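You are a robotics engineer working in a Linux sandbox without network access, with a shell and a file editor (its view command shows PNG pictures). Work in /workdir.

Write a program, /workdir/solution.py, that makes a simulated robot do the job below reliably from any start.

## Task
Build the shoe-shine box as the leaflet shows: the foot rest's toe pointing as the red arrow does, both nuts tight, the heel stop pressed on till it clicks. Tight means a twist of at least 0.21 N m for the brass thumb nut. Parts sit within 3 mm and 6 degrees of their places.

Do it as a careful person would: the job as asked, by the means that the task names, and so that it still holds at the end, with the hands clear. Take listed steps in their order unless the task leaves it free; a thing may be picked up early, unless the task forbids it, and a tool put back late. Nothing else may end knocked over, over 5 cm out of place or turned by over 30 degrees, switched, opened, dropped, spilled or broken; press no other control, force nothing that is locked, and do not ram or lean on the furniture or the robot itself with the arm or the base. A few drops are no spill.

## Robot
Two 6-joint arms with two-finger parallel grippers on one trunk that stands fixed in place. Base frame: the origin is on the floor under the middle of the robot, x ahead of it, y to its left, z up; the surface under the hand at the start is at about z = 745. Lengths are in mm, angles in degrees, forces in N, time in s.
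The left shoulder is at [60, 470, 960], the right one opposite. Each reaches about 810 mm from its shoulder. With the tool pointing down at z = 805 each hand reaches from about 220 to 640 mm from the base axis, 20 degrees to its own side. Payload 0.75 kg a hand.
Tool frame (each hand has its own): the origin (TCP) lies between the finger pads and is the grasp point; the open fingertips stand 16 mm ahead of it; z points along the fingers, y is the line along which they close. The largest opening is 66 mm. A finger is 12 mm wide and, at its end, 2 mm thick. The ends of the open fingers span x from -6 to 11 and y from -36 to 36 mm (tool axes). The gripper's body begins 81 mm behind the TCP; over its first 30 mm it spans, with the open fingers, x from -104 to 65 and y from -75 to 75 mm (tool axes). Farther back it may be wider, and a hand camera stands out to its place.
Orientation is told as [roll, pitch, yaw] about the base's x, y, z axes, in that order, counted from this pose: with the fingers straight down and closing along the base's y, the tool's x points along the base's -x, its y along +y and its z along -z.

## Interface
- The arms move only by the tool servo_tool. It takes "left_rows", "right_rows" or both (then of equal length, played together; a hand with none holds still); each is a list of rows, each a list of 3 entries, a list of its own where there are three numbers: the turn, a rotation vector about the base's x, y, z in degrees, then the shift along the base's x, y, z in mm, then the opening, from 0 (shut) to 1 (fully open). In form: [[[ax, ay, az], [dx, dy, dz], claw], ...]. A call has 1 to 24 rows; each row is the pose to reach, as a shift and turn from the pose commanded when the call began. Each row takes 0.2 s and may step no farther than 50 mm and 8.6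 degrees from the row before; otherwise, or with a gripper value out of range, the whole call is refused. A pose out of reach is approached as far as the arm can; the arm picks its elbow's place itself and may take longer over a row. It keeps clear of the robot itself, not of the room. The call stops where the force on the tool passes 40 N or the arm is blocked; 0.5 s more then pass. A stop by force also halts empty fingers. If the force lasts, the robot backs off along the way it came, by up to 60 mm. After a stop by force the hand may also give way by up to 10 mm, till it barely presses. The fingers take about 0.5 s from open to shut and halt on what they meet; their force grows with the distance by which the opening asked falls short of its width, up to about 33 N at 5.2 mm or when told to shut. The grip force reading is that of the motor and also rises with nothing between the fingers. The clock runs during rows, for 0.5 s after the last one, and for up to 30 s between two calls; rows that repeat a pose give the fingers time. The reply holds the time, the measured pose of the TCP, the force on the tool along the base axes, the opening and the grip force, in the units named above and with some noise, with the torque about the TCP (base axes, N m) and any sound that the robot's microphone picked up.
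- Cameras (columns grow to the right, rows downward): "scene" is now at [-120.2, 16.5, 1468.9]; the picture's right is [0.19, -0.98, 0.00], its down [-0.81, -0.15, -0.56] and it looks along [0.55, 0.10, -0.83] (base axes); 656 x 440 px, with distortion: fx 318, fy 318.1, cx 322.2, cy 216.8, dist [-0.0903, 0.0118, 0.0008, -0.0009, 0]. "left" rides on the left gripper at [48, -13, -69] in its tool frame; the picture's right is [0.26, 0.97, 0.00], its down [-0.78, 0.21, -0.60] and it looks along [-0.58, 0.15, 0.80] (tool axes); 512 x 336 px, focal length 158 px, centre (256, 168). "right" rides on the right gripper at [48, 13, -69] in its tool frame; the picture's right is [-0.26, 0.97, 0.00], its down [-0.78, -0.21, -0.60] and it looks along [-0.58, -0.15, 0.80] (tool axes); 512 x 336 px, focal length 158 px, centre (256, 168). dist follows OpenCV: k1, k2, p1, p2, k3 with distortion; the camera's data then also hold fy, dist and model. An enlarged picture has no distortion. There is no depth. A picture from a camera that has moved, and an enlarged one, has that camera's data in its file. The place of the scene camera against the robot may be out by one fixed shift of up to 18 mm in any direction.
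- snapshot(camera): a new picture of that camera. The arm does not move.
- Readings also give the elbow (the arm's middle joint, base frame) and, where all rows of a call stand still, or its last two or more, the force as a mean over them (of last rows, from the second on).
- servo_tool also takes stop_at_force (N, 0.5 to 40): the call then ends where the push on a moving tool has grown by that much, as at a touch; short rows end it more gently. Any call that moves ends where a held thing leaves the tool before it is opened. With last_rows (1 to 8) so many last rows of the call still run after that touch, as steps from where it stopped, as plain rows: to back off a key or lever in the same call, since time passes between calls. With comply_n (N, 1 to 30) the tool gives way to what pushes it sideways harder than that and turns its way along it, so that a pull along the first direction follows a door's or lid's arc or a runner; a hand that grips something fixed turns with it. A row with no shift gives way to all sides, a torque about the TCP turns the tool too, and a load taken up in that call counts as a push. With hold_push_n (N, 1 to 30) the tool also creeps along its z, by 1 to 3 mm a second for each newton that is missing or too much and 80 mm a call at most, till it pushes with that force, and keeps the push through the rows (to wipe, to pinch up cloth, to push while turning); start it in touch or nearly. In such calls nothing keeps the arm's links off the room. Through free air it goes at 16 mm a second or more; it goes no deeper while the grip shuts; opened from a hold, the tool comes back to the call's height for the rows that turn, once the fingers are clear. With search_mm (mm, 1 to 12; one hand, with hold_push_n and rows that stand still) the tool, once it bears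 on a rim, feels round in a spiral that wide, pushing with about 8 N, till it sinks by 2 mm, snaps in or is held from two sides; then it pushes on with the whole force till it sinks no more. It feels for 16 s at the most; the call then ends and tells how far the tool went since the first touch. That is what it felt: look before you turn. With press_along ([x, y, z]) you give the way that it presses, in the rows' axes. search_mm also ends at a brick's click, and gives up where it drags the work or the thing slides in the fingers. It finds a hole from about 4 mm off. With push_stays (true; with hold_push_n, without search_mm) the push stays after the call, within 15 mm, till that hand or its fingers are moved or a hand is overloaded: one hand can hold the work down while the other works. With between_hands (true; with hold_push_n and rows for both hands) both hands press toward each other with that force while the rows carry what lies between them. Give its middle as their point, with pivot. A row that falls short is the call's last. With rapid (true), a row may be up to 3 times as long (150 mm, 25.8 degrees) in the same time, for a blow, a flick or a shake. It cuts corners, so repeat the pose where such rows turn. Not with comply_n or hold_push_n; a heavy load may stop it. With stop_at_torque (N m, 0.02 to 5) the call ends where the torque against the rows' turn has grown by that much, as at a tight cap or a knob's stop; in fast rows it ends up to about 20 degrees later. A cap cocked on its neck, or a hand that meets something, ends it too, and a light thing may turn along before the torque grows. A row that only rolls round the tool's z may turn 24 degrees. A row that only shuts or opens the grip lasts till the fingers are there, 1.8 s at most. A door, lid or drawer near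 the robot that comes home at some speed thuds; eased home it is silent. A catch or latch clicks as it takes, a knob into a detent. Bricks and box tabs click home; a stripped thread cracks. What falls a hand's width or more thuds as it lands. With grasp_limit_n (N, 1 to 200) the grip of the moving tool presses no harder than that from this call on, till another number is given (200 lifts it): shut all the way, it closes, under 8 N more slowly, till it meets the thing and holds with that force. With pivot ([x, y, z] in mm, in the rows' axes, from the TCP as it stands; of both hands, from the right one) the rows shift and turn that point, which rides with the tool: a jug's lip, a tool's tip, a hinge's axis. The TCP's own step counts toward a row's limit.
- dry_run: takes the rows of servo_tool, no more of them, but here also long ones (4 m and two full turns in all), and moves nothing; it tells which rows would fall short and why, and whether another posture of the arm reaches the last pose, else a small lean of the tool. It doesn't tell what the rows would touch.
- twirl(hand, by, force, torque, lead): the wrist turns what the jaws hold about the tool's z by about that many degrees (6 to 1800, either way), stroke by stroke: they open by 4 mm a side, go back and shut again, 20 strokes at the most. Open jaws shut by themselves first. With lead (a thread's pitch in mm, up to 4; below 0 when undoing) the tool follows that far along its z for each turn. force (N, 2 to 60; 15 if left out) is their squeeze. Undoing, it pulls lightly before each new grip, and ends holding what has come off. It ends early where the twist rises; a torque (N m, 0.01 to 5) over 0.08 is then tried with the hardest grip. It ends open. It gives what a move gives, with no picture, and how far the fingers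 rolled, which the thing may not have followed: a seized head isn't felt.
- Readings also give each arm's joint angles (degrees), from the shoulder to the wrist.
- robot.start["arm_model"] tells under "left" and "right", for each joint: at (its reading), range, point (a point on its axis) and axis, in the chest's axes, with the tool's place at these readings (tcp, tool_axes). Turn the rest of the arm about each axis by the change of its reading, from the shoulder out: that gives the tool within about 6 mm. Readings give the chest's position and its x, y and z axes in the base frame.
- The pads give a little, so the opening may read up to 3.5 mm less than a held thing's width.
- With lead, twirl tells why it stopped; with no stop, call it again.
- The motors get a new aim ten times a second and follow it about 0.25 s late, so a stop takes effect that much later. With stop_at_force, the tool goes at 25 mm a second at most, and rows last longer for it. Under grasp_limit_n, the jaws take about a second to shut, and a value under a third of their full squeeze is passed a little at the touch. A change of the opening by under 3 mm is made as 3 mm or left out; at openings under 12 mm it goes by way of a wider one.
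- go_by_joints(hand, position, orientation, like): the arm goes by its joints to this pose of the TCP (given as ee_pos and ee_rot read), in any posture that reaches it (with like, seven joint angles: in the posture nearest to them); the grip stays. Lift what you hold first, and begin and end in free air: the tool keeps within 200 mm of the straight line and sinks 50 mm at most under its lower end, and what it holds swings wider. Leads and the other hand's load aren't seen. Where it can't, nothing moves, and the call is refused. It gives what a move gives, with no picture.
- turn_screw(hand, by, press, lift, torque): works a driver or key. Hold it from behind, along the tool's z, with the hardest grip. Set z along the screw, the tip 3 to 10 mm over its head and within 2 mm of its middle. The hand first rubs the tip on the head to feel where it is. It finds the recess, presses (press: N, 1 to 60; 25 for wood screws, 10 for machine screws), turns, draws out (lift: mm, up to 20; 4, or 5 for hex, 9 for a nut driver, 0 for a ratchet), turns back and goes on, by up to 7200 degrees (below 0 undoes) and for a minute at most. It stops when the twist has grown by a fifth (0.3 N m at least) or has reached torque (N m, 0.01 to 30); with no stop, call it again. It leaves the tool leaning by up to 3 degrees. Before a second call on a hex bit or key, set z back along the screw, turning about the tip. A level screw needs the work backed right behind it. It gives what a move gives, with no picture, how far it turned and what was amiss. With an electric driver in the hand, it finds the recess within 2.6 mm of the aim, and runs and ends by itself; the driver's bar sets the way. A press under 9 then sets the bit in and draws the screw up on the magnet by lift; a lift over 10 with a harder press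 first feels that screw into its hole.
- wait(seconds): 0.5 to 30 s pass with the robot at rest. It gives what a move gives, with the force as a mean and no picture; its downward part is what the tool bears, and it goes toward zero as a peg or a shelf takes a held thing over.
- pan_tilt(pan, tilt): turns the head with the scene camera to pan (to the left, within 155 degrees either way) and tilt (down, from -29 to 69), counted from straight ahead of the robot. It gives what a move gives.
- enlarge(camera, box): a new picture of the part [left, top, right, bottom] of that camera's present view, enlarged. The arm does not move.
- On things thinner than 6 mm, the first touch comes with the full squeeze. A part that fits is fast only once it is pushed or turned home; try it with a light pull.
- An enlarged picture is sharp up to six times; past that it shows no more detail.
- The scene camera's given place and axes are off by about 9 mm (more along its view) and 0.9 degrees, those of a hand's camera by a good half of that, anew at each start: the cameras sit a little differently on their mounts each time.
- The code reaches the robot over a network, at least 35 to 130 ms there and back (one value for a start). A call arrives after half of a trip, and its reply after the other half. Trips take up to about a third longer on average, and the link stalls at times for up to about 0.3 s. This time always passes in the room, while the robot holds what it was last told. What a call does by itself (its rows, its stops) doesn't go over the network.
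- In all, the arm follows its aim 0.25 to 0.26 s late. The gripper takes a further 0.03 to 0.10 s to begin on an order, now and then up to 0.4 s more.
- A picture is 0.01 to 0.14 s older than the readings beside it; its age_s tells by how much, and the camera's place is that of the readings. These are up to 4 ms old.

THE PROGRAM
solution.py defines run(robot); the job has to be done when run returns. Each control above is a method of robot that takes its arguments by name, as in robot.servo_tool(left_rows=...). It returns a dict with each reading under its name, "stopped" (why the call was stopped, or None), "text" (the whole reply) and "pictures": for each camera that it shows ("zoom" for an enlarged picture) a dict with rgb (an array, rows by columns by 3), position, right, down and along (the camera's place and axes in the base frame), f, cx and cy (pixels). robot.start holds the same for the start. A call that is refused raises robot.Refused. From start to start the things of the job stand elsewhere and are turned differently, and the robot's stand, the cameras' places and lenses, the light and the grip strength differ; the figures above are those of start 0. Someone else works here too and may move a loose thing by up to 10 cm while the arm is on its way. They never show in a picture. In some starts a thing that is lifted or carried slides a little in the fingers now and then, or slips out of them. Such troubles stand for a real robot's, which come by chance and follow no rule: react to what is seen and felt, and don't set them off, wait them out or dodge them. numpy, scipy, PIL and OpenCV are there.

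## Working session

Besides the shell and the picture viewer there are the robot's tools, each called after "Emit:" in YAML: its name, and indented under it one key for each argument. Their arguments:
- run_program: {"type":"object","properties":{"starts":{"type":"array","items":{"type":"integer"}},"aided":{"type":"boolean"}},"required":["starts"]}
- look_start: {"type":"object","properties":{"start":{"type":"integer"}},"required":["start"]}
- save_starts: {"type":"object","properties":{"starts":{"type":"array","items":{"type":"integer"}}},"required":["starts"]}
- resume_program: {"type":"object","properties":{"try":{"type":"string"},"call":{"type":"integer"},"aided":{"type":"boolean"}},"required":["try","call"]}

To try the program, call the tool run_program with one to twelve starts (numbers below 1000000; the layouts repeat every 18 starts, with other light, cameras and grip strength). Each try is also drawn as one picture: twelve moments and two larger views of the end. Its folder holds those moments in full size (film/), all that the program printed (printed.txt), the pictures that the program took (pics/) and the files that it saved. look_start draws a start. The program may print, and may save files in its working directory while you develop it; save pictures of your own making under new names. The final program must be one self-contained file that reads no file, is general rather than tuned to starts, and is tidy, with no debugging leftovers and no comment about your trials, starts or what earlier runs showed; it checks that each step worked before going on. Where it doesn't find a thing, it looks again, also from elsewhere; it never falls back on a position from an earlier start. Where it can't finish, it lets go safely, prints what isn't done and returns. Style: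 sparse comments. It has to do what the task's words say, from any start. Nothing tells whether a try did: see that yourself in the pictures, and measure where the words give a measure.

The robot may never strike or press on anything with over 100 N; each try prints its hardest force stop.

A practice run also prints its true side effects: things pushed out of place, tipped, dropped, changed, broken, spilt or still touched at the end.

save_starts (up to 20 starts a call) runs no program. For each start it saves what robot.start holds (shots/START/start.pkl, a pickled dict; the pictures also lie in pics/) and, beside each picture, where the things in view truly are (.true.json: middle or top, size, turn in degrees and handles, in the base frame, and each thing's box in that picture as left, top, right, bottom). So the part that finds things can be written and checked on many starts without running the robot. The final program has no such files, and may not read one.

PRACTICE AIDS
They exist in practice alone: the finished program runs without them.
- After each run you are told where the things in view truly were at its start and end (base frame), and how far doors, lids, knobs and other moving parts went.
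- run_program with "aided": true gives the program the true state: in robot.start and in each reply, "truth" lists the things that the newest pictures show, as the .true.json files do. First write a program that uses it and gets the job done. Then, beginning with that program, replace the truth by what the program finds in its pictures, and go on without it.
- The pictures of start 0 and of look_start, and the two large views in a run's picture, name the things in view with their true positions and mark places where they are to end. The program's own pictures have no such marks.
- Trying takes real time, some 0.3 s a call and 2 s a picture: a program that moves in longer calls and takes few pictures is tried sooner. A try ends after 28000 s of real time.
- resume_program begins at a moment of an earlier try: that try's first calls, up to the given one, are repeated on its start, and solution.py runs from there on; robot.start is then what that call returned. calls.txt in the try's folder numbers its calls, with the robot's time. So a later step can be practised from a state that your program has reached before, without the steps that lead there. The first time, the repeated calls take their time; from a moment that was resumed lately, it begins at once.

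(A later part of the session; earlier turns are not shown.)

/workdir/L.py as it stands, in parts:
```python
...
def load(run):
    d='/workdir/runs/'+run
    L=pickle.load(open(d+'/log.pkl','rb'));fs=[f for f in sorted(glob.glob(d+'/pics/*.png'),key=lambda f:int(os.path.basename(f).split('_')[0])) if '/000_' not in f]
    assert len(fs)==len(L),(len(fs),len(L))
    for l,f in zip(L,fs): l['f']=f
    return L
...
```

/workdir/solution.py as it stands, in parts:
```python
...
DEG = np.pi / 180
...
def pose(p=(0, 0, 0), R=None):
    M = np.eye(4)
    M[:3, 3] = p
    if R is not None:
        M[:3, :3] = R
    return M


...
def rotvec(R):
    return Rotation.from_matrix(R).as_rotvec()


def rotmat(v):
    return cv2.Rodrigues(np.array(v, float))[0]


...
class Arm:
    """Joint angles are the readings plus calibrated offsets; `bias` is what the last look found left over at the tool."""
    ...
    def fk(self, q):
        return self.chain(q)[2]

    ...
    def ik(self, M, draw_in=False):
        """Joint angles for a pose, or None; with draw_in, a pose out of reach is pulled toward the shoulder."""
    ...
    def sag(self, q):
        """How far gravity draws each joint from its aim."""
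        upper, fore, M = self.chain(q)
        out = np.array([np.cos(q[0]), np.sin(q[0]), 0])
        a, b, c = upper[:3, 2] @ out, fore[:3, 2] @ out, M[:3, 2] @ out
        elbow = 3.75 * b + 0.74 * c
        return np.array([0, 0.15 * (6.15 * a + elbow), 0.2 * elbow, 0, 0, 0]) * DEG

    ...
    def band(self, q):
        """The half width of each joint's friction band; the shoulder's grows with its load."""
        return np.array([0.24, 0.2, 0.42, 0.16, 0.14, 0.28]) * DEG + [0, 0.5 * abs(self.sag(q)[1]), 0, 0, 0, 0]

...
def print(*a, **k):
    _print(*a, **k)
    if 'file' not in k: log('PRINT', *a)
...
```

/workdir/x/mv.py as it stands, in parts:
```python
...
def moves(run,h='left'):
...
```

```bash
cd /workdir; sed -n 1043,1062p runs/025_start0/replies.txt | cut -c1-200; cat > t46.py <<'E'
import pickle,numpy as np
from solution import *
f=open('runs/025_start0/moves.pkl','rb')
arm=Arm('right'); L=[]
while True:
    try: d=pickle.load(f)
    except EOFError: break
    if 'right' in d: L.append(d['right'])
by={m['n']:m for m in L}
play=by[645]['play']
use=[m for m in L if 653<=m['n']<=748 and m['n'] not in (655,663,664,718,720,721)]
def res(x):
    out=[]
    for m in use:
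        A=arm.fk(m['track'][-1]); T=pose(A[:3,3]+x[:3],A[:3,:3]@rotmat(x[3:]*DEG))
        a=arm.ik(T,True)
        if a is None: continue
        q=m['r1']+m['off']
        out.append((m['r1']-(a+arm.sag(q)+play[:,0]-play[:,1]*arm.band(q)*m['slack']))/DEG)
    return np.ravel(out)
r=least_squares(res,np.zeros(6),loss='soft_l1',f_scale=.3); print(r.x, res(np.zeros(6)).reshape(-1,6).std(0), res(r.x).reshape(-1,6).std(0))
m=by[647]; A=arm.fk(m['aim0']); q=m['r0']+m['off']
B=arm.fk(m['aim0']-arm.sag(q)-play[:,0]); print('sagcomp',B[:3,3]-A[:3,3],rotvec(A[:3,:3].T@B[:3,:3])/DEG)
a=by[645]['track'][-1].copy(); a[5]=m['aim0'][5]; B=arm.fk(a); print('old aim',B[:3,3]-A[:3,3],rotvec(A[:3,:3].T@B[:3,:3])/DEG)
E
python3 t46.py
```

```text
right_elbow: [119.0, -410.0, 1254.0]
right joints allow a turn about the tool's z of: [80.0, -260.0]
chest position: [-0.2, -0.0, 960.0]
chest axes: [[1.0, 0.0, 0.0], [0.0, 1.0, 0.0], [0.0, 0.0, 1.0]]
head pan, tilt: [0.0, 48.1]
stopped in row 21 (right hand): the torque grew by the amount asked; the commanded pose is now the measured one
647 servo_tool {} time: 1085.7
left_ee_pos: [268.5, 214.6, 1075.2]
left_ee_rot: [5.3, -59.0, -87.5]
left_wrist_force: [0.0, -0.2, 0.5]
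left_wrist_torque: [0.03, 0.0, 0.0]
left_grip_width: 25.5
left_grip_force: 0.1
left_joint angles: [25.2, -28.0, 0.0, 132.5, 62.0, 53.7, -88.7]
left_elbow: [-19.9, 508.0, 1252.9]
right_ee_pos: [294.9, -226.4, 898.4]
right_ee_rot: [-0.5, 1.1, -42.9]
right_wrist_force: [0.3, 0.8, -7.4]
right_wrist_torque: [-0.01, -0.04, -0.02]
right_grip_width: 29.1
[ 2.45  1.76  5.56 -1.05 -0.08 -0.52] [0.27 0.87 1.43 1.06 1.03 1.07] [0.19 0.39 0.37 0.2  0.23 0.26]
sagcomp [2.28 3.02 6.29] [-1.18  0.03 -0.2 ]
old aim [2.67 2.51 6.79] [-1.12  0.07  0.11]
```

```bash
cd /workdir; cat src/d_find.py; grep -A1 "go_by_joints" runs/020_start0/replies.txt | cut -c1-100,250-330 | head
```

```text
# ---------------------------------------------------------------- finding things on the table

LOOKS_LIKE = np.eye(len(TONES), dtype=np.float32)
for _material, _seen_as, _weight in ((PINE, BIRCH, 0.8), (PINE, BRASS, 0.6), (WALNUT, BIRCH, 0.4), (WALNUT, PAPER, 0.25),
                                     (BIRCH, PINE, 0.5), (BIRCH, WALNUT, 0.4), (STEEL, slice(1, None), 0.7), (HOLE, slice(1, None), 0.7)):
    LOOKS_LIKE[_material, _seen_as] = _weight


def family(thing, things):
    return [thing] + [t for t in things if t is not thing and thing in t.chain()]


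def rest_on(kind, R, x, y, ground=TABLE_Z):
    """The pose with this turn whose middle is over (x, y) and whose lowest point is on the ground."""
    model = MODELS[kind]
    centre = R @ model.centre
    return pose((x - centre[0], y - centre[1], ground - (model.corners @ R[2]).min()), R)


def loose(thing, shift, turn, lift=0.2, tilt=0.1):
    """Covariance, in the thing's own axes, of a pose that is mostly free along the table."""
    R, c = thing.world[:3, :3].T, thing.model.centre
    J = np.block([[R, np.cross(np.eye(3), c) @ R], [np.zeros((3, 3)), R]])
    return J @ np.diag(spread((shift, shift, lift), (tilt, tilt, turn)) ** 2) @ J.T


def leeway(thing):
    """How far a resting thing may be off in height and tilt: a leaning one more."""
    return (3, 6) if abs(wrap(acos(thing.world[2, 2]), np.pi / 2)) > 4 * DEG else (0.5, 0.1)


def colour_share(view, thing, things):
    """How well the colours suit the thing where it should show, and how much of it shows."""
    corners = view.pixels(apply(thing.world, thing.model.corners))
    uv = np.random.default_rng(0).uniform(corners.min(0), corners.max(0), (400, 2))
    depth, material, _ = view.trace(uv, [thing], False)
    own = material != CLOTH
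    shown = own & view.holds(uv) & (view.trace(uv, [t for t in things if t is not thing])[0] > depth)
    if shown.sum() < 5:
        return 0.0, 0.0
    odds = materials(view, view.colours(uv[shown][None]))[0]
    return (odds * LOOKS_LIKE[material[shown]]).sum(1).mean(), shown.sum() / own.sum()


class Survey:
    """A view laid flat on the table's plane, searched by colour and outline."""

    CELL, LOW, HIGH = 2.5, np.array([150, -760]), np.array([1100, 860])

    def __init__(self, view, table=None):
        self.view, self.eye = view, view.frame.world[:3, 3]
        x, y = np.meshgrid(*[np.arange(a, b, self.CELL) for a, b in zip(self.LOW, self.HIGH)], indexing="ij")
        p = apply(inv(view.frame.world), np.stack([x, y, np.full_like(x, TABLE_Z)], -1))
        uv = view.project(p)
        self.seen = view.holds(uv) & (p[..., 2] > 20)
        self.odds = np.zeros((*x.shape, len(TONES)), np.float32)
        self.odds[self.seen] = materials(view, view.colours(uv)[self.seen])
        self.table = self.outline_of(CLOTH, 3) if table is None else table
        self.seen &= ~self.cover(view.blockers)

    def outline_of(self, material, size, within=1):
        mask = cv2.morphologyEx(((self.odds[..., material] > 0.7) * within).astype(np.uint8), cv2.MORPH_OPEN, np.ones((size, size)))
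        contour = max(cv2.findContours(mask, cv2.RETR_EXTERNAL, cv2.CHAIN_APPROX_SIMPLE)[0], key=cv2.contourArea)
        return (cv2.convexHull(contour)[:, 0, ::-1] * self.CELL + self.LOW).astype(np.float32)

    def cells(self, points):
        scale = (self.eye[2] - TABLE_Z) / np.maximum(self.eye[2] - points[..., 2:], 10)
        return (self.eye[:2] + (points[..., :2] - self.eye[:2]) * scale - self.LOW) / self.CELL

    def above(self, cell, z):
        return self.eye[:2] + (cell * self.CELL + self.LOW - self.eye[:2]) * (self.eye[2] - z) / (self.eye[2] - TABLE_Z)

    def fill(self, outlines):
        mask = np.zeros(self.seen.shape, np.uint8)
        for cells in outlines:
            cv2.fillConvexPoly(mask, cv2.convexHull(np.clip(cells[:, ::-1], -9e3, 9e3).round().astype(np.int32)), 1)
        return mask > 0

    def cover(self, things):
        return self.fill(self.cells(apply(t.world, p)) for t in things for p in t.model.solids)

    def leaflet(self):
        inside = cv2.erode(self.fill([(self.table - self.LOW) / self.CELL]).astype(np.uint8), np.ones((21, 21)))
        inside = inside * (cv2.blur(self.odds[..., CLOTH], (5, 5)) < 0.03)
        hull = self.outline_of(PAPER, 2, inside)
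        sides = np.roll(hull, -1, 0) - hull
        k = np.argmax(abs(sides[:, 1]) * (hull[:, 0] < hull[:, 0].min() + 90))
        yaw = wrap(np.arctan2(-sides[k, 0], sides[k, 1]), np.pi)
        local = (hull - hull[k]) @ rot_z(yaw)[:2, :2]
        front = local[local[:, 0] < 25, 1]
        return flat(*hull[k], TABLE_Z, yaw) @ flat(0, (front.min() + front.max()) / 2)

    def candidates(self, thing, things, count):
        """The likeliest (turn, cell) of the thing among what the other things leave unexplained."""
        kin = family(thing, things)
        others = [t for t in things if t not in kin]
        own = thing.model.material[0]
        evidence = self.odds @ LOOKS_LIKE[[t.model.material[0] for t in kin]].max(0)
        evidence *= 1 - 0.4 * self.cover([t for t in others if t.kind == "leaflet"])
        evidence = np.where(self.cover([t for t in others if t.kind in ("rack", "floor")]),
                            self.odds[..., own] * (1, 0.3)[own in (PINE, BIRCH)], evidence)
        hidden = self.cover([t for t in others if t.kind not in ("rack", "floor", "leaflet")]) | ~self.seen
        inner, outer = (cv2.blur(np.where(hidden, fill, evidence), (2, 2)) for fill in (0.3, 0.1))
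        stride = 1 + (thing.model.radius > 40) + (thing.model.radius > 140)
        seeds = cv2.blur(outer, (5, 5)) * self.fill([(self.table - self.LOW) / self.CELL])
        seeds = np.argwhere(seeds[::stride, ::stride] > 0.25) * stride
        shape = np.vstack([apply(inv(thing.world) @ t.world, t.model.body) for t in kin]) - thing.model.centre
        tiles, found = seeds // 40, []
        for tile in np.unique(tiles, axis=0):
            cells = seeds[(tiles == tile).all(1)]
            for rest in RESTS.get(thing.kind, [np.eye(3)]):
                upright, body = rest[2, 2] > 0.99, shape @ rest.T
                height = TABLE_Z - body[:, 2].min()
                centre = np.r_[self.above(cells.mean(0), height), height]
                period = np.pi * {"post": 0.5, "rack": 2}.get(upright and thing.kind, 1)
                steps = 1 if upright and thing.kind in ROUND else int(period * norm(body[:, :2], axis=1).max() / (4 + 2 * stride)) + 2
                for yaw in np.arange(steps) * period / steps:
                    at = cells[:, None] + self.template(self.cells(centre + body @ rot_z(yaw).T) - cells.mean(0), 1 + stride / 2)
                    at = np.ravel_multi_index((at[..., 0], at[..., 1]), inner.shape, mode="clip")
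                    score = inner.take(at[:, :64]).mean(1) - 0.7 * outer.take(at[:, 64:]).mean(1)
                    found += [(score[k] + 0.04 * upright, rot_z(yaw) @ rest, cells[k]) for k in np.argsort(-score)[:2]]
        chosen = []
        for score, R, cell in sorted(found, key=lambda f: -f[0]):
            if score < 0.2 or len(chosen) == count:
                break
            near = [S for S, c in chosen if norm(cell - c) * self.CELL < 12 + 0.1 * thing.model.radius]
            if not any(abs(R[2, 2] - S[2, 2]) < 0.5 and (thing.kind in ROUND + ("post",) or np.trace(R @ S.T) > 2.5) for S in near):
                chosen.append((R, cell))
        return chosen

    @staticmethod
    def template(cells, margin):
        """64 cells inside an outline and 32 just outside."""
        hull = cv2.convexHull(cells.astype(np.float32))[:, 0]
        hull = np.vstack([hull, hull[:1]])
        arc = np.r_[0, np.cumsum(norm(np.diff(hull, axis=0), axis=1))]
        ring = np.stack([np.interp(np.arange(32) * arc[-1] / 32, arc, c) for c in hull.T], 1)
        out = unit((np.roll(ring, -1, 0) - np.roll(ring, 1, 0))[:, ::-1] * [1, -1]) * margin
        return np.vstack([ring - out, 0.6 * ring + 0.4 * ring.mean(0), ring + 1.2 * out]).round().astype(int)

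    def poses(self, thing, things, count):
        others = [t for t in things if thing not in t.chain()]
        for R, cell in self.candidates(thing, things, count):
            height = rest_on(thing.kind, R, 0, 0)[2, 3] + R[2] @ thing.model.centre
            for rise in (0, 6, 21):
                x, y = self.above(cell, height + rise)
                if abs(ground_at(x, y, others) - TABLE_Z - rise) < 2 or rise == 0 and ground_at(x, y, others) < TABLE_Z + 7:
                    for turn in HALF_TURNS[:1 + (thing.kind in ("foot rest", "floor") or R[2, 2] < 0.9)]:
                        yield rest_on(thing.kind, turn[:3, :3] @ R, x, y, TABLE_Z + rise)


def judge(thing, things, views, reach=None):
    """Fits the thing, with what it carries, to the views and tells from 0 to 1 how well it fits."""
    kin = family(thing, things)
    others = [t for t in things if t not in kin]
    tilt = acos(thing.world[2, 2])
    leaning = leeway(thing)[0] > 1
    free = loose(thing, 5, 5 if thing.model.radius > 70 else 14, *leeway(thing))
    edges, _ = fit([(v, t) for v in views for t in kin], {thing: free}, others + kin, reach, (4,))
    colours, shown = np.array([colour_share(e.view, e.thing, others + kin) for e in edges]).T
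    if shown.max() < 0.1 or any(gap(thing.model, thing.world, t.model, t.world, 0) < -4.5 for t in others):
        return 0.0
    score = np.average(np.sqrt([e.share() for e in edges] * colours), weights=shown)
    return score * shown.max() ** 0.25 * (0.85 if leaning else 0.92 if tilt > 0.5 else 1)


def arrow_end(floor, views):
    spots = [apply(floor.world @ M, (47, -86.2, 21)) for M in HALF_TURNS]
    return np.argmax(sum(materials(v, v.colours(v.pixels(spots)[None]))[0, :, RED] * v.holds(v.pixels(spots)) for v in views))


def locate(lost, things, surveys):
    """Finds the lost things among the known ones, the surest first; returns those that stay lost."""
    views, lost = [s.view for s in surveys], list(lost)
    for least in (0.66, 0.5, 0.4):
        known = [t for t in things if not set(lost) & set(t.chain())]
        options = []
        for thing in {t.kind: t for t in lost}.values():
            present, before = known + family(thing, things), thing.local
            count = 2 + 2 * sum(t.kind == thing.kind for t in lost) * (1 + (thing.kind in RESTS)) - (thing.model.radius > 150)
            for survey in surveys:
                for M in list(survey.poses(thing, present, count)):
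                    thing.local = M
                    score = judge(thing, present, views, int(11 * survey.view.f / (survey.eye[2] - TABLE_Z)))
                    if score > least:
                        options.append((score + 0.0005 * thing.model.radius, thing.kind, thing.local, surveys[0].cover([thing])))
            thing.local = before
        taken = np.zeros_like(surveys[0].seen)
        for _, kind, M, mask in sorted(options, key=lambda o: -o[0]):
            thing = next((t for t in lost if t.kind == kind), None)
            if thing and (mask & taken).sum() < 0.4 * mask.sum():
                thing.local, taken = M, taken | mask
                lost.remove(thing)
                if kind == "floor":
                    thing.local = M @ HALF_TURNS[arrow_end(thing, views)]
        if not lost:
            break
    return lost


def ground_at(x, y, things):
    """The height of the table, or of the floor or rack, under a point."""
    tops = [TABLE_Z]
    for thing in things:
        if thing.kind in ("rack", "floor"):
            eye = apply(inv(thing.world), (x, y, TABLE_Z + 30))
            tops.append(TABLE_Z + 30 - thing.model.cast(eye, -UP[None])[0][0])
    return max(tops)
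1 go_by_joints {'hand': 'left', 'position': [372.86010173505343, 189.37737081039572, 1028.1994681093on': [-0.257239962593649, -0.2957758781524252, -0.2989047506378061]} time: 0.8
left_ee_pos: [371.3, 191.5, 1017.7]
--
2 go_by_joints {'hand': 'right', 'position': [326.3962723533828, -135.88657644479363, 1060.503698370on': [0.3187016423672087, -0.24577548207655436, 0.21812103625819965]} time: 1.6
left_ee_pos: [371.7, 191.1, 1017.7]
--
586 go_by_joints {'hand': 'right', 'position': [295.0391217817685, -224.48112854526093, 942.07082020tation': [0.8271915558719717, -1.7571753992278214, 77.00945450288668]} time: 1016
left_ee_pos: [268.4, 214.6, 1075.1]
--
616 go_by_joints {'hand': 'right', 'position': [300.9952386217321, 2.2919314215679627, 959.880252124n': [-1.7541570743102433, 2.5446447614609333, -90.74880785895097]} time: 1216.2
```

```bash
cd /workdir; cat src/c_vision.py
```

```text
# ---------------------------------------------------------------- fitting models to pictures

class View:
    """An undistorted picture, the frame of its camera and what may hide things in it."""

    def __init__(self, picture, frame, cloth=None, blockers=()):
        self.frame, self.cloth, self.blockers = frame, cloth, list(blockers)
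        self.f, self.centre = picture["f"], np.array([picture["cx"], picture["cy"]]) - 0.5
        self.rgb = cv2.GaussianBlur(picture["rgb"].astype(np.float32), (0, 0), 0.8)
        self.size = np.array(self.rgb.shape[1::-1])

    def project(self, p):
        return self.centre + self.f * p[..., :2] / np.maximum(p[..., 2:], 1.0)

    def pixels(self, points):
        return self.project(apply(inv(self.frame.world), points))

    def holds(self, uv, margin=0):
        return ((uv >= margin) & (uv <= self.size - 1 - margin)).all(-1)

    def rays(self, uv):
        return unit(np.c_[(uv - self.centre) / self.f, np.ones(len(uv))]) @ self.frame.world[:3, :3].T

    def colours(self, uv, image=None):
        uv = uv.astype(np.float32)
        return cv2.remap(self.rgb if image is None else image, uv[..., 0], uv[..., 1], cv2.INTER_LINEAR,
                         borderMode=cv2.BORDER_REPLICATE)

    def trace(self, uv, things, blocked=True, subject=None):
        """Distance, material and surface normal of what each pixel shows; the subject wins over what it touches."""
        eye, rays = self.frame.world[:3, 3], self.rays(uv)
        depth = (eye[2] - TABLE_Z + 2) / np.maximum(-rays[:, 2], 1e-3)
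        material, normal = np.full(len(uv), CLOTH), np.tile(UP, (len(uv), 1))
        for thing in itertools.chain(things, self.blockers if blocked else ()):
            M, model = thing.world, thing.model
            to_centre = apply(M, model.centre) - eye
            near = np.nonzero(to_centre @ to_centre - np.maximum(rays @ to_centre, 0) ** 2 < model.radius ** 2)[0]
            if len(near):
                t, plane = model.cast((eye - M[:3, 3]) @ M[:3, :3], rays[near] @ M[:3, :3])
                t += 2.5 * (subject not in (None, thing) and thing.kind is not None)
                hit = t < depth[near]
                near, plane = near[hit], plane[hit]
                depth[near], material[near] = t[hit], model.material[model.owner[plane]]
                normal[near] = model.planes[plane, :3] @ M[:3, :3].T
        return depth, material, normal


def tone(rgb):
    """Two hue coordinates and the brightness, all logarithmic."""
    c = np.log(rgb + 6.0)
    return np.stack([c[..., 0] - c[..., 1], c[..., 2] - c[..., 1], c.mean(-1)], -1)


def cloth_hue(view):
    x, y = np.meshgrid(np.arange(240, 700, 8), np.arange(-440, 560, 8))
    uv = view.pixels(np.c_[x.ravel(), y.ravel(), np.full(x.size, TABLE_Z)])
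    t = tone(view.colours(uv[view.holds(uv, 3)][None]))[0]
    t = t[t[:, 2] > 4]
    return np.r_[np.median(t[t[:, 0] < np.percentile(t[:, 0], 10) + 0.08], axis=0)[:2], 0]


def likeness(view, rgb, material):
    """From 0 to 1: how well the colours suit the materials, with hues judged against the table's cloth."""
    if view.cloth is None:
        return np.ones(rgb.shape[:-1])
    d = (TONE_ROOT[material] @ (tone(rgb) - view.cloth - TONE_MEAN[material])[..., None])[..., 0]
    return 1 / (1 + ((d * d).sum(-1) / 16) ** 2)


def materials(view, rgb):
    """The probability of each material, along a new last axis."""
    t = (tone(rgb) - view.cloth).astype(np.float32)
    odds = np.full(t.shape[:-1] + (len(TONES),), 1e-9, np.float32)
    for m in (CLOTH, PINE, WALNUT, RED, BRASS, BLACK, BIRCH, PAPER):
        d = (t - TONE_MEAN[m].astype(np.float32)) @ TONE_ROOT[m].T.astype(np.float32)
        odds[..., m] = np.linalg.det(TONE_ROOT[m]) ** 0.7 / (1 + (d * d).sum(-1) / 6) ** 4
    return odds / odds.sum(-1, keepdims=True)


class Edges:
    """Points on a thing's visible edges and how much each place along their normals looks like that edge."""

    def __init__(self, view, thing, things, reach, most=350):
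        self.view, self.thing, self.reach, self.count = view, thing, reach, 0
        model, M = thing.model, inv(view.frame.world) @ thing.world
        to_eye = inv(M)[:3, 3] - model.points
        front_a, front_b = (to_eye * model.side_a).sum(1) > 0, (to_eye * model.side_b).sum(1) > 0
        i = np.nonzero(np.where(model.smooth, front_a != front_b, front_a | front_b))[0]
        p = apply(M, model.points[i])
        uv = view.project(p)
        step = view.project(p + model.steps[i] @ M[:3, :3].T) - uv
        length = norm(step, axis=1) * (view.holds(uv, 5) & (p[:, 2] > 20))
        keep = np.diff(np.cumsum(length) // max(3.0, length.sum() / (3 * most)), prepend=0) > 0
        if not keep.any():
            return
        i, p, uv, along = i[keep], p[keep], uv[keep], unit(step[keep])
        across = along[:, ::-1] * [1, -1]
        things = [thing] + [t for t in things if t is not thing]
        depth, material, normal = view.trace(np.vstack([uv, uv - 2.5 * across, uv + 2.5 * across]), things, subject=thing)
        material, normal = material.reshape(3, -1)[1:], normal.reshape(3, -1, 3)[1:]
        keep = (depth[:len(uv)] > norm(p, axis=1) - 0.4) & (material != ROBOT).all(0)
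        keep &= (material[0] != material[1]) | ((normal[0] * normal[1]).sum(1) < 0.8)
        keep = np.nonzero(keep)[0]
        keep = keep[::len(keep) // most + 1]
        self.count = len(keep)
        if self.count:
            self.index, self.p, self.uv, self.across = i[keep], p[keep], uv[keep], across[keep]
            self.material, self.normal = material[:, keep], normal[:, keep]
            self.search(along[keep])

    def search(self, along):
        view, offsets = self.view, np.arange(-self.reach - 3, self.reach + 4)
        grid = self.uv[:, None] + offsets[:, None] * self.across[:, None]
        rgb = sum(view.colours(grid + s * along[:, None]) for s in (-2, 0, 2)) / 3
        slope = norm(rgb[:, 2:] - rgb[:, :-2], axis=2)
        lo, mid, hi = slope[:, 1:-3], slope[:, 2:-2], slope[:, 3:-1]
        before, after = rgb[:, :-6], rgb[:, 6:]
        contrast = norm(after - before, axis=2) / (0.06 * np.minimum(before, after).mean(2) + 7)
        score = ((mid >= lo) & (mid > hi) & view.holds(grid[:, 3:-3], 2)) * contrast ** 3 / (1 + contrast ** 3)
        score *= np.minimum(mid / (0.25 * norm(after - before, axis=2) + 1e-6), 1) ** 2
        for side, rgb in enumerate((before, after)):
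            material = self.material[side][:, None]
            floor = np.where(material == CLOTH, 0.3, 0.1)
            score *= floor + (1 - floor) * likeness(view, rgb, material)
        rise = self.normal[1, :, 2] - self.normal[0, :, 2]
        lit = (self.material[0] == self.material[1]) & (abs(rise) > 0.7)
        score[lit[:, None] & ((after - before).sum(2) * rise[:, None] < 0)] *= 0.2
        best, rows = np.argsort(-score, axis=1)[:, :4], np.arange(self.count)[:, None]
        self.weight = score[rows, best]
        self.offset = best - self.reach + np.clip(0.5 * (hi - lo) / np.maximum(2 * mid - lo - hi, 1e-6), -0.5, 0.5)[rows, best]

    def jacobian(self, frames):
        view, p = self.view, self.p
        camera = view.frame.world
        pull = np.c_[self.across, -(self.across * p[:, :2]).sum(1) / p[:, 2]] * (view.f / p[:, 2:])
        columns = []
        for frame in frames:
            sign = (frame in self.thing.chain()) - (frame in view.frame.chain())
            M = inv(frame.world) @ camera
            force = sign * pull @ M[:3, :3].T
            columns += [force, np.cross(apply(M, p), force)]
        return np.hstack(columns)

    def support(self, within=1.3):
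        """Number of points that have their edge where the model puts it."""
        return (self.weight * np.exp(-0.5 * (self.offset / within) ** 2)).max(1).sum() if self.count else 0.0

    def share(self, within=1.3):
        return self.support(within) / max(self.count, 12)


def settle(J, offset, weight, info, pull, x, widths):
    """Robust least squares, narrowing in on the edge candidates."""
    for width in widths:
        w = weight * np.exp(-0.5 * ((offset - (J @ x)[:, None]) / width) ** 2)
        total = w.sum(1)
        trust = total / (total + 0.1) / max(width, 2.0) ** 2
        H = (J.T * trust) @ J + info
        x = np.linalg.solve(H, J.T @ (trust * (w * offset).sum(1) / (total + 1e-9)) + pull)
    return x, H, np.log1p(w.max(1) / 0.1).sum()


def fit(pairs, free, things=(), reach=None, rounds=(6, 4)):
    """Moves the free frames until the models lie on the pictures' edges.

    pairs: (view, thing); free: frame -> six standard deviations or a covariance, in its own axes.
    Returns the edges of each pair and the covariance of the frames.
    """
    frames = list(free)
    prior = [frame.local for frame in frames]
    cov = block_diag(*[np.diag(s ** 2) if s.ndim == 1 else s for s in free.values()]) + 1e-12 * np.eye(6 * len(frames))
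    H = info = inv(cov)
    for k, span in enumerate(((reach,) if reach else ()) + rounds):
        edges = [e for e in (Edges(view, thing, things, span) for view, thing in pairs) if e.count]
        if not edges:
            break
        J = np.vstack([e.jacobian(frames) for e in edges])
        offset, weight = np.vstack([e.offset for e in edges]), np.vstack([e.weight for e in edges])
        away = np.concatenate([untwist(inv(M) @ frame.local) for M, frame in zip(prior, frames)])
        starts, widths = [np.zeros(len(info))], [2.5, 2, 1.5, 1.2, 1.2]
        if reach and k == 0:
            trials = np.random.default_rng(0).standard_normal((1500, len(info))) @ np.linalg.cholesky(cov).T
            some = slice(None, None, len(J) // 250 + 1)
            width = max(reach / 9, 2.0)
            miss = (offset[some] - (trials @ J[some].T)[..., None]).astype(np.float32) / width
            votes = (weight[some].astype(np.float32) / (1 + miss * miss) ** 2).max(2).sum(1)
            starts += list(trials[np.argsort(-votes)[:7]])
            widths = [width * 1.3, width, width, width * 0.7, 2.5, 2, 2, 1.5]
        results = [settle(J, offset, weight, info, -info @ away, x, widths) for x in starts]
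        x, H, _ = max(results, key=lambda r: r[2] - 3 * (r[0] + away) @ info @ (r[0] + away))
        for frame, v in zip(frames, x.reshape(-1, 6)):
            frame.local = frame.local @ twist(v)
    return [Edges(view, thing, things, 4) for view, thing in pairs], inv(H)


def mosaic(tiles, f=1000.0):
    """Joins enlarged pictures from one camera pose."""
    ends = [(np.array([[0, 0], t["rgb"].shape[1::-1]]) - [t["cx"], t["cy"]]) * f / t["f"] for t in tiles]
    low, high = np.floor(np.min(ends, (0, 1))), np.max(ends, (0, 1))
    rgb = np.zeros((*(high - low).astype(int)[::-1], 3), np.uint8)
    for tile, (corner, _) in sorted(zip(tiles, ends), key=lambda pair: pair[0]["f"]):
        k = f / tile["f"]
        cv2.warpAffine(tile["rgb"], np.c_[k * np.eye(2), corner - low + (k - 1) / 2], rgb.shape[1::-1], rgb,
                       cv2.INTER_LINEAR, cv2.BORDER_TRANSPARENT)
    return dict(tiles[0], rgb=rgb, f=f, cx=-low[0], cy=-low[1])
```

```bash
cd /workdir; cat x/mock.py; cat x/ed.py; ls x
```

```text
"""mock.py layout [slip:N:height] [move:N] : kinematic stand-in, only to smoke-test the program's logic"""
import sys,os,pickle,time,shutil;sys.path.insert(0,'/workdir')
import solution as S
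from solution import *
print=S._print if hasattr(S,'_print') else print
W=pickle.load(open('/workdir/x/worlds.pkl','rb'))
def rgb_of(m,n):
    h0,h1,b=TONE_MEAN[m]+[-.25,-.1,0];b+=.45*(abs(n[2])-.7)+.16*n[0]+.09*n[1];g=b-(h0+h1)/3;return np.clip(np.exp([g+h0,g,g+h1])-6,0,255)
def render(C,f,cx,cy,w,h,solids):
    im=np.zeros((h*2,w*2,3),'u1');im[:]=(60,55,50);Z=np.zeros((h*2,w*2),'f4');f,cx,cy=2*f,2*cx-.5,2*cy-.5;Ci=inv(C)
    for model,M in solids:
        P=Ci@M;c=apply(P,model.centre)
        if c[2]+model.radius<5 or model.radius<400 and c[2]>model.radius and (abs(f*c[0]/c[2]+cx-w)-w>2*f*model.radius/(c[2]-model.radius)): continue
        if not hasattr(model,'polys'):
            model.polys=[]
            for pl,k in zip(model.planes,model.owner):
                p=model.solids[k];p=p[abs(p@pl[:3]+pl[3])<.03]
                if len(p)>2: d=p-p.mean(0);u=unit(d[0]);model.polys.append((p[np.argsort(np.arctan2(d@np.cross(pl[:3],u),d@u))],pl[:3],model.material[k]))
        for p,n,m in model.polys:
            p=apply(P,p);nc=P[:3,:3]@n;d=nc@p[0]
            if d>=0 or p[:,2].max()<8: continue
            if p[:,2].min()<8:
                o=[]
                for a,b in zip(p,np.roll(p,-1,0)):
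                    if a[2]>=8:o.append(a)
                    if (a[2]-8)*(b[2]-8)<0:o.append(a+(b-a)*(8-a[2])/(b[2]-a[2]))
                p=np.array(o)
            uv=f*p[:,:2]/p[:,2:]+[cx,cy];lo=np.maximum(np.floor(uv.min(0)),0).astype(int);hi=np.minimum(np.ceil(uv.max(0))+1,[2*w,2*h]).astype(int)
            if (hi<=lo).any(): continue
            k=np.zeros((hi-lo)[::-1],'u1');cv2.fillPoly(k,[np.clip((uv-lo)*16,-2**27,2**27).round().astype('i4')],1,8,4)
            z=((nc[0]*(np.arange(lo[0],hi[0])-cx)/f/d).astype('f4')[None]+((nc[1]*(np.arange(lo[1],hi[1])-cy)/f+nc[2])/d).astype('f4')[:,None])
            R=np.s_[lo[1]:hi[1],lo[0]:hi[0]];k=(k>0)&(z>Z[R]);Z[R][k]=z[k];im[R][k]=rgb_of(RED if m==STEEL and len(p)==3 else m,M[:3,:3]@n)
    return cv2.resize(im,(w,h),interpolation=cv2.INTER_AREA)
class Mock:
    class Refused(Exception): pass
    def __init__(s,k,opts):
        s.T=[Frame(M,kind=kk) for kk,M in W[k][0]];s.rack,s.floor=[[t for t in s.T if t.kind==kk][0] for kk in('rack','floor')];s.T+=[Frame(flat(x,0,6,np.pi/2),s.rack,kind=kk) for x,kk in RACK_SLOTS]
        s.table=Model(slab(W[k][1],700,745,CLOTH),step=50);s.arms={n:Arm(n) for n in('left','right')};s.t=0;s.opts=opts;s.picks=0;s.steps=[x for g in leaflet_steps() for x in g];s.n=0
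        for a in s.arms.values(): a.reading=a.ik(pose((350,170*a.side,1030),DOWN));a.cmd=a.fk(a.reading);a.width=66;a.tool.local=a.cmd;a.rod=None
        s.head=pose((-120,0,1469),rot_y(48*DEG)@np.array([[0,0,1],[-1,0,0],[0,-1,0.]]));s.start=s.reply()
    def reply(s,stopped=None,**k):
        r=dict(time=s.t,stopped=stopped,text=k.pop('text',''),pictures=k)
        for n,a in s.arms.items():
            M=a.fk(a.reading);r.update({n+'_joint angles':np.insert(a.reading/DEG*([-1,1,1,-1,1,-1] if a.side>0 else 1),2,0),n+'_ee_pos':M[:3,3],n+'_ee_rot':Rotation.from_matrix(M[:3,:3]@DOWN).as_euler('xyz',degrees=True),n+'_grip_width':a.width,n+'_wrist_force':[0,0,0],n+'_wrist_torque':[0,0,0]})
        return r
    def seat(s,t):
        for st in s.steps:
            if st.kind==t.kind:
                for M in st.poses:
                    d=untwist(inv(s.floor.world@M)@t.world)
                    if norm(d[:2])<5 and norm(d[3:5])<.2 and (abs(wrap(d[5],np.pi/2 if t.kind=='post' else 7))<.15 or t.kind in ROUND): return M@flat(0,0,0,round(d[5]/np.pi*2)*np.pi/2),d[2]
    def drop(s,a):
        t=a.held;a.held=None;st=s.seat(t);t.attach(None)
        if st: t.parent,t.local=s.floor,st[0];return
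        if t.kind in WALLS:
            L=inv(s.rack.world)@t.world
            if abs(L[1,3])<30 and L[2,3]<60: t.parent,t.local=s.rack,flat(round(L[0,3]/47)*47,L[1,3],6,np.pi/2);return
            t.local=t.local@pose(R=rot_x(np.pi/2))
        if t.kind=='post' and t.world[2,3]>790: t.local=t.local@pose(R=rot_x(np.pi/2))
        c=apply(t.world,t.model.centre);t.local=rest_on(t.kind,levelled(t.world[:3,:3]),*c[:2],ground_at(*c[:2],s.T))
    def fingers(s,a,w):
        if w>a.width+.1:
            if a.held: s.drop(a)
            a.rod=None;a.width=w
        elif not a.held and a.rod is None and w<a.width-.1:
            M=a.tool.world;best=(w,None)
            for t in s.T:
                P=inv(t.world)@M
                for pad in([4,0,12],[1,0,8],[7,0,14]):
                    d=[t.model.cast(apply(P,np.array(pad)+[0,e*(a.width/2+1.5),0]),-e*P[None,:3,1])[0][0] for e in SIGNS]
                    if max(d)<a.width+3 and a.width+3-sum(d)-1>best[0]: best=(a.width+3-sum(d)-1,t)
            a.width,t=best
            if t is s.floor: a.rod=inv(t.world)@M
            elif t: t.attach(a.tool);a.held=t;s.picks+=1;a.z0=t.world[2,3];a.rest=t.world
    def go(s,a,M):
        q=a.ik(M,True)
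        if q is None: print('mock: out of reach');return
        q=q+a.sag(q);b=a.band(q);a.reading=np.clip(a.reading,q-b,q+b);a.tool.local=a.fk(a.reading);t=a.held
        if t:
            st=s.seat(t);low=st[1] if st else apply(t.world,t.model.corners)[:,2].min()-745
            if low<0: a.reading=a.ik(raised(a.tool.local,-low),True);a.tool.local=a.fk(a.reading)
    def servo_tool(s,left_rows=None,right_rows=None,**k):
        rows={n:r for n,r in(('left',left_rows),('right',right_rows)) if r};A={n:s.arms[n].cmd for n in rows};n_=len(next(iter(rows.values())));assert 0<n_<25 and all(len(r)==n_ for r in rows.values());s.t+=.5
        for i in range(n_):
            s.t+=.2
            for n,r in rows.items():
                a=s.arms[n];v,d,c=r[i];M=pose(A[n][:3,3]+d,rotmat(np.array(v)*DEG)@A[n][:3,:3]);assert norm(M[:3,3]-a.cmd[:3,3])<50 and norm(rotvec(M[:3,:3]@a.cmd[:3,:3].T))<8.6*DEG and 0<=c<=1
                a.cmd=M;s.go(a,M);s.fingers(a,66*c)
                for o in list(s.opts):
                    if o[0]=='slip' and a.held and s.picks==int(o[1]) and a.held.world[2,3]-a.z0>float(o[2]):
                        s.opts.remove(o);print('mock: slip',a.held.kind);s.drop(a);a.width=0
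                        for x in rows: s.arms[x].cmd=s.arms[x].tool.world
                        return s.reply('stopped in row %d (%s hand): the held thing left the tool; the commanded pose is now the measured one'%(i,n))
                    if o[0]=='move' and not a.held and s.picks==int(o[1]) and a.width>15:
                        for t in s.T:
                            if t.parent is None and t.kind not in('rack','leaflet') and o in s.opts and (t.kind=='floor')==(len(o)>4) and norm(t.world[:3,3]-M[:3,3])<(250 if len(o)>4 else 150): s.opts.remove(o);t.local=flat(float(o[2]),float(o[3]))@t.local;print('mock: moved',t.kind)
            L,R=s.arms.values()
            if L.rod is not None and R.rod is not None:
                p=[apply(a.tool.world,PAD) for a in(L,R)];q=[apply(a.rod,PAD) for a in(L,R)];yaw=np.arctan2(*(p[0]-p[1])[1::-1])-np.arctan2(*(q[0]-q[1])[1::-1]);c=(p[0]+p[1])/2-rot_z(yaw)@(q[0]+q[1])/2;s.floor.local=flat(*c[:2],745,yaw)
        return s.reply()
    def go_by_joints(s,hand,position,orientation,like):
        a=s.arms[hand];a.cmd=pose(position,Rotation.from_euler('xyz',orientation,degrees=True).as_matrix()@DOWN);s.go(a,a.cmd);return s.reply()
    def twirl(s,hand,by,force=15,torque=None,lead=0):
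        a=s.arms[hand];s.fingers(a,0);s.go(a,raised(a.cmd,-12));s.fingers(a,a.width+8);a.cmd=a.tool.world;return s.reply(text=os.environ.get('TWIRL','twirl'))
    def wait(s,seconds): return s.reply()
    def pan_tilt(s,pan,tilt): return s.reply()
    def snapshot(s,camera): C=s.head;return s.reply(scene=dict(rgb=np.zeros((440,656,3),'u1'),position=C[:3,3],right=C[:3,0],down=C[:3,1],along=C[:3,2],f=318,cx=328,cy=220,dist=[0]*5))
    def enlarge(s,camera,box):
        C,f,w,h=(s.head,318,656,440) if camera=='scene' else (s.arms[camera].tool.world@s.arms[camera].mount,157.8,512,336)
        assert 0<=box[0]<box[2]<=w and 0<=box[1]<box[3]<=h
        z=min(w/(box[2]-box[0]),h/(box[3]-box[1]));cx,cy=(w/2-box[0])*z,(h/2-box[1])*z
        solids=[(s.table,EYE),(BASE_PLATE.model,EYE)]+[(t.model,t.world) for t in s.T]+[x for n,a in s.arms.items() for x in a.shape(a.reading,a.width)[:1 if n==camera else 4]]
        return s.reply(zoom=dict(rgb=render(C,f*z,cx,cy,w,h,solids),f=f*z,cx=cx,cy=cy))
k=int(sys.argv[1]);d='/tmp/mock%d'%k;shutil.rmtree(d,True);os.makedirs(d);os.chdir(d);S.DUMP=False;m=Mock(k,[o.split(':') for o in sys.argv[2:]]);t0=time.time();S.run(m)
print('mock',k,'in box:',sum(t.parent is m.floor for t in m.T),'%.0fs'%(time.time()-t0))
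def sub(f,a,b,n=1):
    f='/workdir/'+(f if '/' in f else 'src/'+f+'.py');s=open(f).read(); assert a in s,(f,a); open(f,'w').write(s.replace(a,b,n))
def cut(f,a,b,new):
    f='/workdir/'+(f if '/' in f else 'src/'+f+'.py');s=open(f).read();i=s.index(a);j=s.index(b,i+1) if b else len(s);open(f,'w').write(s[:i]+new+s[j:])
armdata.pkl
cams.pkl
col.pkl
col2.pkl
core0.py
dd.py
dv.py
dv2.py
e1.py
e2.py
e3.py
ed.py
kin.py
mock.py
mounts.pkl
mv.py
plot.py
pm.py
rect.py
tail.py
world.py
worlds.pkl
```

```bash
cd /workdir; grep -l "left the tool" runs/*/log.txt runs/*/replies.txt 2>/dev/null; grep -h "left the tool" runs/*/log.txt | cut -c1-200; ls runs | tr '\n' ' '
```

```text
runs/015_start0/log.txt
runs/021_start0/log.txt
runs/015_start0/replies.txt
runs/021_start0/replies.txt
 260   STOPPED servo_tool stopped in row 7 (left hand): the held thing left the tool; the commanded pose is now the measured one
<run_path>.Setback: the left arm was stopped: stopped in row 7 (left hand): the held thing left the tool; the commanded pose is now the measured one
 650  STOPPED servo_tool stopped in row 6 (right hand): the held thing left the tool; the commanded pose is now the measured one
<run_path>.Setback: the right arm was stopped: stopped in row 6 (right hand): the held thing left the tool; the commanded pose is now the measured one
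 650  PRINT EXC Setback('the right arm was stopped: stopped in row 6 (right hand): the held thing left the tool; the commanded pose is now the measured one')
002_start0 003_start0 003_start1 003_start12 003_start7 004_start0 005_start0 006_start0 006_start1 006_start10 006_start11 006_start2 006_start3 006_start4 006_start5 006_start6 006_start7 006_start8 006_start9 007_start12 007_start13 007_start14 007_start15 007_start16 007_start17 008_start0 008_start1 009_start1 010_start1 011_start0 012_start0 012_start4 013_start0 014_start0 015_start0 015_start2 016_start0 016_start14 016_start2 016_start4 017_start0 017_start14 017_start2 017_start4 018_start0 018_start14 018_start4 018_start5 018_start8 019_start14 020_start0 020_start4 020_start5 020_start8 021_start0 022_start0 023_start0 024_start0 025_start0 
```

```bash
cd /workdir; grep -B22 -A3 "left the tool" runs/015_start0/log.txt | grep -v "fit#" | cut -c1-170 | head -30; grep -h "PRINT\|SOUND" runs/01[6-9]_*/log.txt runs/020_*/log.txt | cut -c1-140; ls runs/020_start0 runs/020_start0/film; grep -v "fit#" runs/020_start8/log.txt | tail -32 | cut -c1-170
```

```text
 243     off [-1.1 -0.1 2.7 -1.3 -1.5 1.0]
 247     off [-2.6 -2.6 -7.3 0.0 0.1 0.0]
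 247   let_go L floor(302.3 110.4 745.1 y89.8 t0.1) t353 c46
 250   verify L side wall(230.9 108.6 756.0 y89.9 t0.2) (0.0 73.5 18.0 y0.0 t0.0) t358 c46
 253     PLACED side wall [-0.6 -1.5 0.5 -1.2 0.2 0.2]
 253  CK
 253  approach L side wall(499.1 389.5 749.5 y89.6 t0.4) g(-15.0 -0.0 53.0 y0.0 t0.0) t358 c48
 254   inspect L side wall(499.1 389.5 749.5 y89.6 t0.4) t364 c48
 255    -> True
 255   -> True
 255  pick L side wall(499.7 390.3 750.2 y89.5 t0.2) g(-15.0 -0.0 53.0 y0.0 t0.0) t364 c48
 257     mv miss [-0.45  1.22 -1.42] [0.08 0.17 0.04] F [1.6 0.5 1.2] w 17.9
 260   STOPPED servo_tool stopped in row 7 (left hand): the held thing left the tool; the commanded pose is now the measured one
 260  Traceback (most recent call last):
  File "solution.py", line 1782, in run
    shop.build()
    ~~~~~~~~~~^^
  File "solution.py", line 1646, in build
    step = self.place_one(arm, for_now)
  File "solution.py", line 1629, in place_one
    self.pick(arm, thing, move.grasp)
    ~~~~~~~~~^^^^^^^^^^^^^^^^^^^^^^^^
  File "solution.py", line 1725, in g
    r = f(self, *a, **k)
  File "solution.py", line 1453, in pick
    self.follow(arm, [arm.ik(raised(arm.fk(arm.q), h), True) for h in np.r_[1, 4:height:6, height]], False)
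    ~~~~~~~~~~~^^^^^^^^^^^^^^^^^^^^^^^^^^^^^^^^^^^^^^^^^^^^^^^^^^^^^^^^^^^^^^^^^^^^^^^^^^^^^^^^^^^^^^^^^^^^
  File "solution.py", line 914, in follow
    self.send({arm: arm.aims(path)}, **options)
    ~~~~~~~~~^^^^^^^^^^^^^^^^^^^^^^^^^^^^^^^^^^
  21  PRINT EXC IndexError('list index out of range')
  21  PRINT EXC IndexError('list index out of range')
  21  PRINT EXC IndexError('list index out of range')
  21  PRINT EXC IndexError('list index out of range')
 404  PRINT Setback: the end wall doesn't go in
 415  PRINT Setback: there is no place for the end wall
 422  PRINT Setback: there is no place for the end wall
 429  PRINT Setback: there is no place for the end wall
 436  PRINT Setback: there is no place for the end wall
 443  PRINT Setback: there is no place for the end wall
 450  PRINT Setback: there is no place for the end wall
  53  PRINT Setback: the post is not where it was
  67  PRINT Setback: the post is not where it was
 272  PRINT Setback: the fingers missed the post
 286  PRINT Setback: a post can't be taken
 294  PRINT Setback: a post can't be taken
 300  PRINT Setback: a post can't be taken
 306  PRINT Setback: a post can't be taken
 195  PRINT Setback: a post can't be taken
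 373  PRINT Setback: the floor is not where it was
 385  PRINT Setback: the floor is not where it was
 395  PRINT Setback: the floor is not where it was
 405  PRINT Setback: the floor is not where it was
 415  PRINT Setback: the floor is not where it was
 425  PRINT Setback: the floor is not where it was
 480  PRINT Setback: the left arm was stopped: stopped in row 12 (left hand): the force on the tool passed its limit at 43 N (the readings a
 554  PRINT Setback: the floor is not where it was
 605  PRINT Setback: the rack is not where it was
 655  PRINT Setback: the rack is not where it was
 705  PRINT Setback: the rack is not where it was
 766  PRINT Setback: the fingers missed the end wall
 778  PRINT Setback: the floor is not where it was
 362  PRINT Setback: the end wall is not where it was
 452  PRINT Setback: the end wall is not where it was
 465  PRINT Setback: the end wall is not where it was
 476  PRINT Setback: the end wall is not where it was
 487  PRINT Setback: the end wall is not where it was
 577  PRINT Setback: the end wall is not where it was
 590  PRINT Setback: the end wall is not where it was
 145  PRINT Setback: the fingers missed the post
 968  PRINT Setback: the end wall is not where it was
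 981  PRINT Setback: the end wall is not where it was
 992  PRINT Setback: the end wall is not where it was
1003  PRINT Setback: the end wall is not where it was
1014  PRINT Setback: the end wall is not where it was
1025  PRINT Setback: the end wall is not where it was
 666  PRINT Setback: the end wall is not where it was
 717  PRINT Setback: the end wall is not where it was
 730  PRINT Setback: the end wall is not where it was
 741  PRINT Setback: the end wall is not where it was
 752  PRINT Setback: the end wall is not where it was
 763  PRINT Setback: the end wall is not where it was
 774  PRINT Setback: the end wall is not where it was
 346  PRINT Setback: the left arm has no free way
 347  PRINT Setback: the left arm has no free way
 348  PRINT Setback: the left arm has no free way
 349  PRINT Setback: the left arm has no free way
 350  PRINT Setback: the left arm has no free way
 351  PRINT Setback: the left arm has no free way
 352  PRINT Setback: the left arm has no free way
 529  PRINT Setback: the end wall is not where it was
 627  PRINT Setback: the end wall is not where it was
 640  PRINT Setback: the end wall is not where it was
 685  PRINT Setback: the end wall is not where it was
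 711  PRINT Setback: the left arm has no free way
 747  PRINT Setback: the end wall is not where it was
 760  PRINT Setback: the end wall is not where it was
 578    PRINT strokes: 7
 582    PRINT stopped: the grip shut on nothing
 608    PRINT strokes: 8
 612    PRINT strokes: 4
 404  PRINT Setback: the box is not where it was
 615    PRINT stopped: the grip shut on nothing
 619    SOUND heard: thud
 619    PRINT stopped: the grip shut on nothing
 646    PRINT stopped: the grip shut on nothing
 650    PRINT stopped: it turns too hard, or the strokes slip, at about 0.14 N m
 546    PRINT strokes: 5
 550    PRINT strokes: 6
 576    PRINT stopped: the twist at the wrist rose to the torque asked for
 580    PRINT strokes: 6
 324  PRINT Setback: a end wall can't be taken
 333  PRINT Setback: a end wall can't be taken
 339  PRINT Setback: a end wall can't be taken
 345  PRINT Setback: a end wall can't be taken
 351  PRINT Setback: a end wall can't be taken
 357  PRINT Setback: a end wall can't be taken
 363  PRINT Setback: a end wall can't be taken
runs/020_start0:
calls.txt
ck
dump
film
film.png
log.txt
moves.pkl
ov
pics
printed.txt
replies.txt
solution.py

runs/020_start0/film:
00_0s.png
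01_44s.png
02_83s.png
03_160s.png
04_235s.png
05_331s.png
06_468s.png
07_667s.png
08_874s.png
09_1135s.png
10_1348s.png
11_1500s.png
 339    search t531 c106
 339  CK
 339  PRINT Setback: a end wall can't be taken
 339  recover t531 c107
 339   resurvey t531 c107
 339    park L t531 c107
 339    park R t531 c107
 345    search t531 c108
 345  CK
 345  PRINT Setback: a end wall can't be taken
 345  recover t531 c109
 345   resurvey t531 c109
 345    park L t531 c109
 345    park R t531 c109
 351    search t531 c110
 351  CK
 351  PRINT Setback: a end wall can't be taken
 351  recover t531 c111
 351   resurvey t531 c111
 351    park L t531 c111
 351    park R t531 c111
 357    search t531 c112
 357  CK
 357  PRINT Setback: a end wall can't be taken
 357  recover t531 c113
 357   resurvey t531 c113
 357    park L t531 c113
 357    park R t531 c113
 363    search t531 c114
 363  CK
 363  PRINT Setback: a end wall can't be taken
 363  END t531 c114
```

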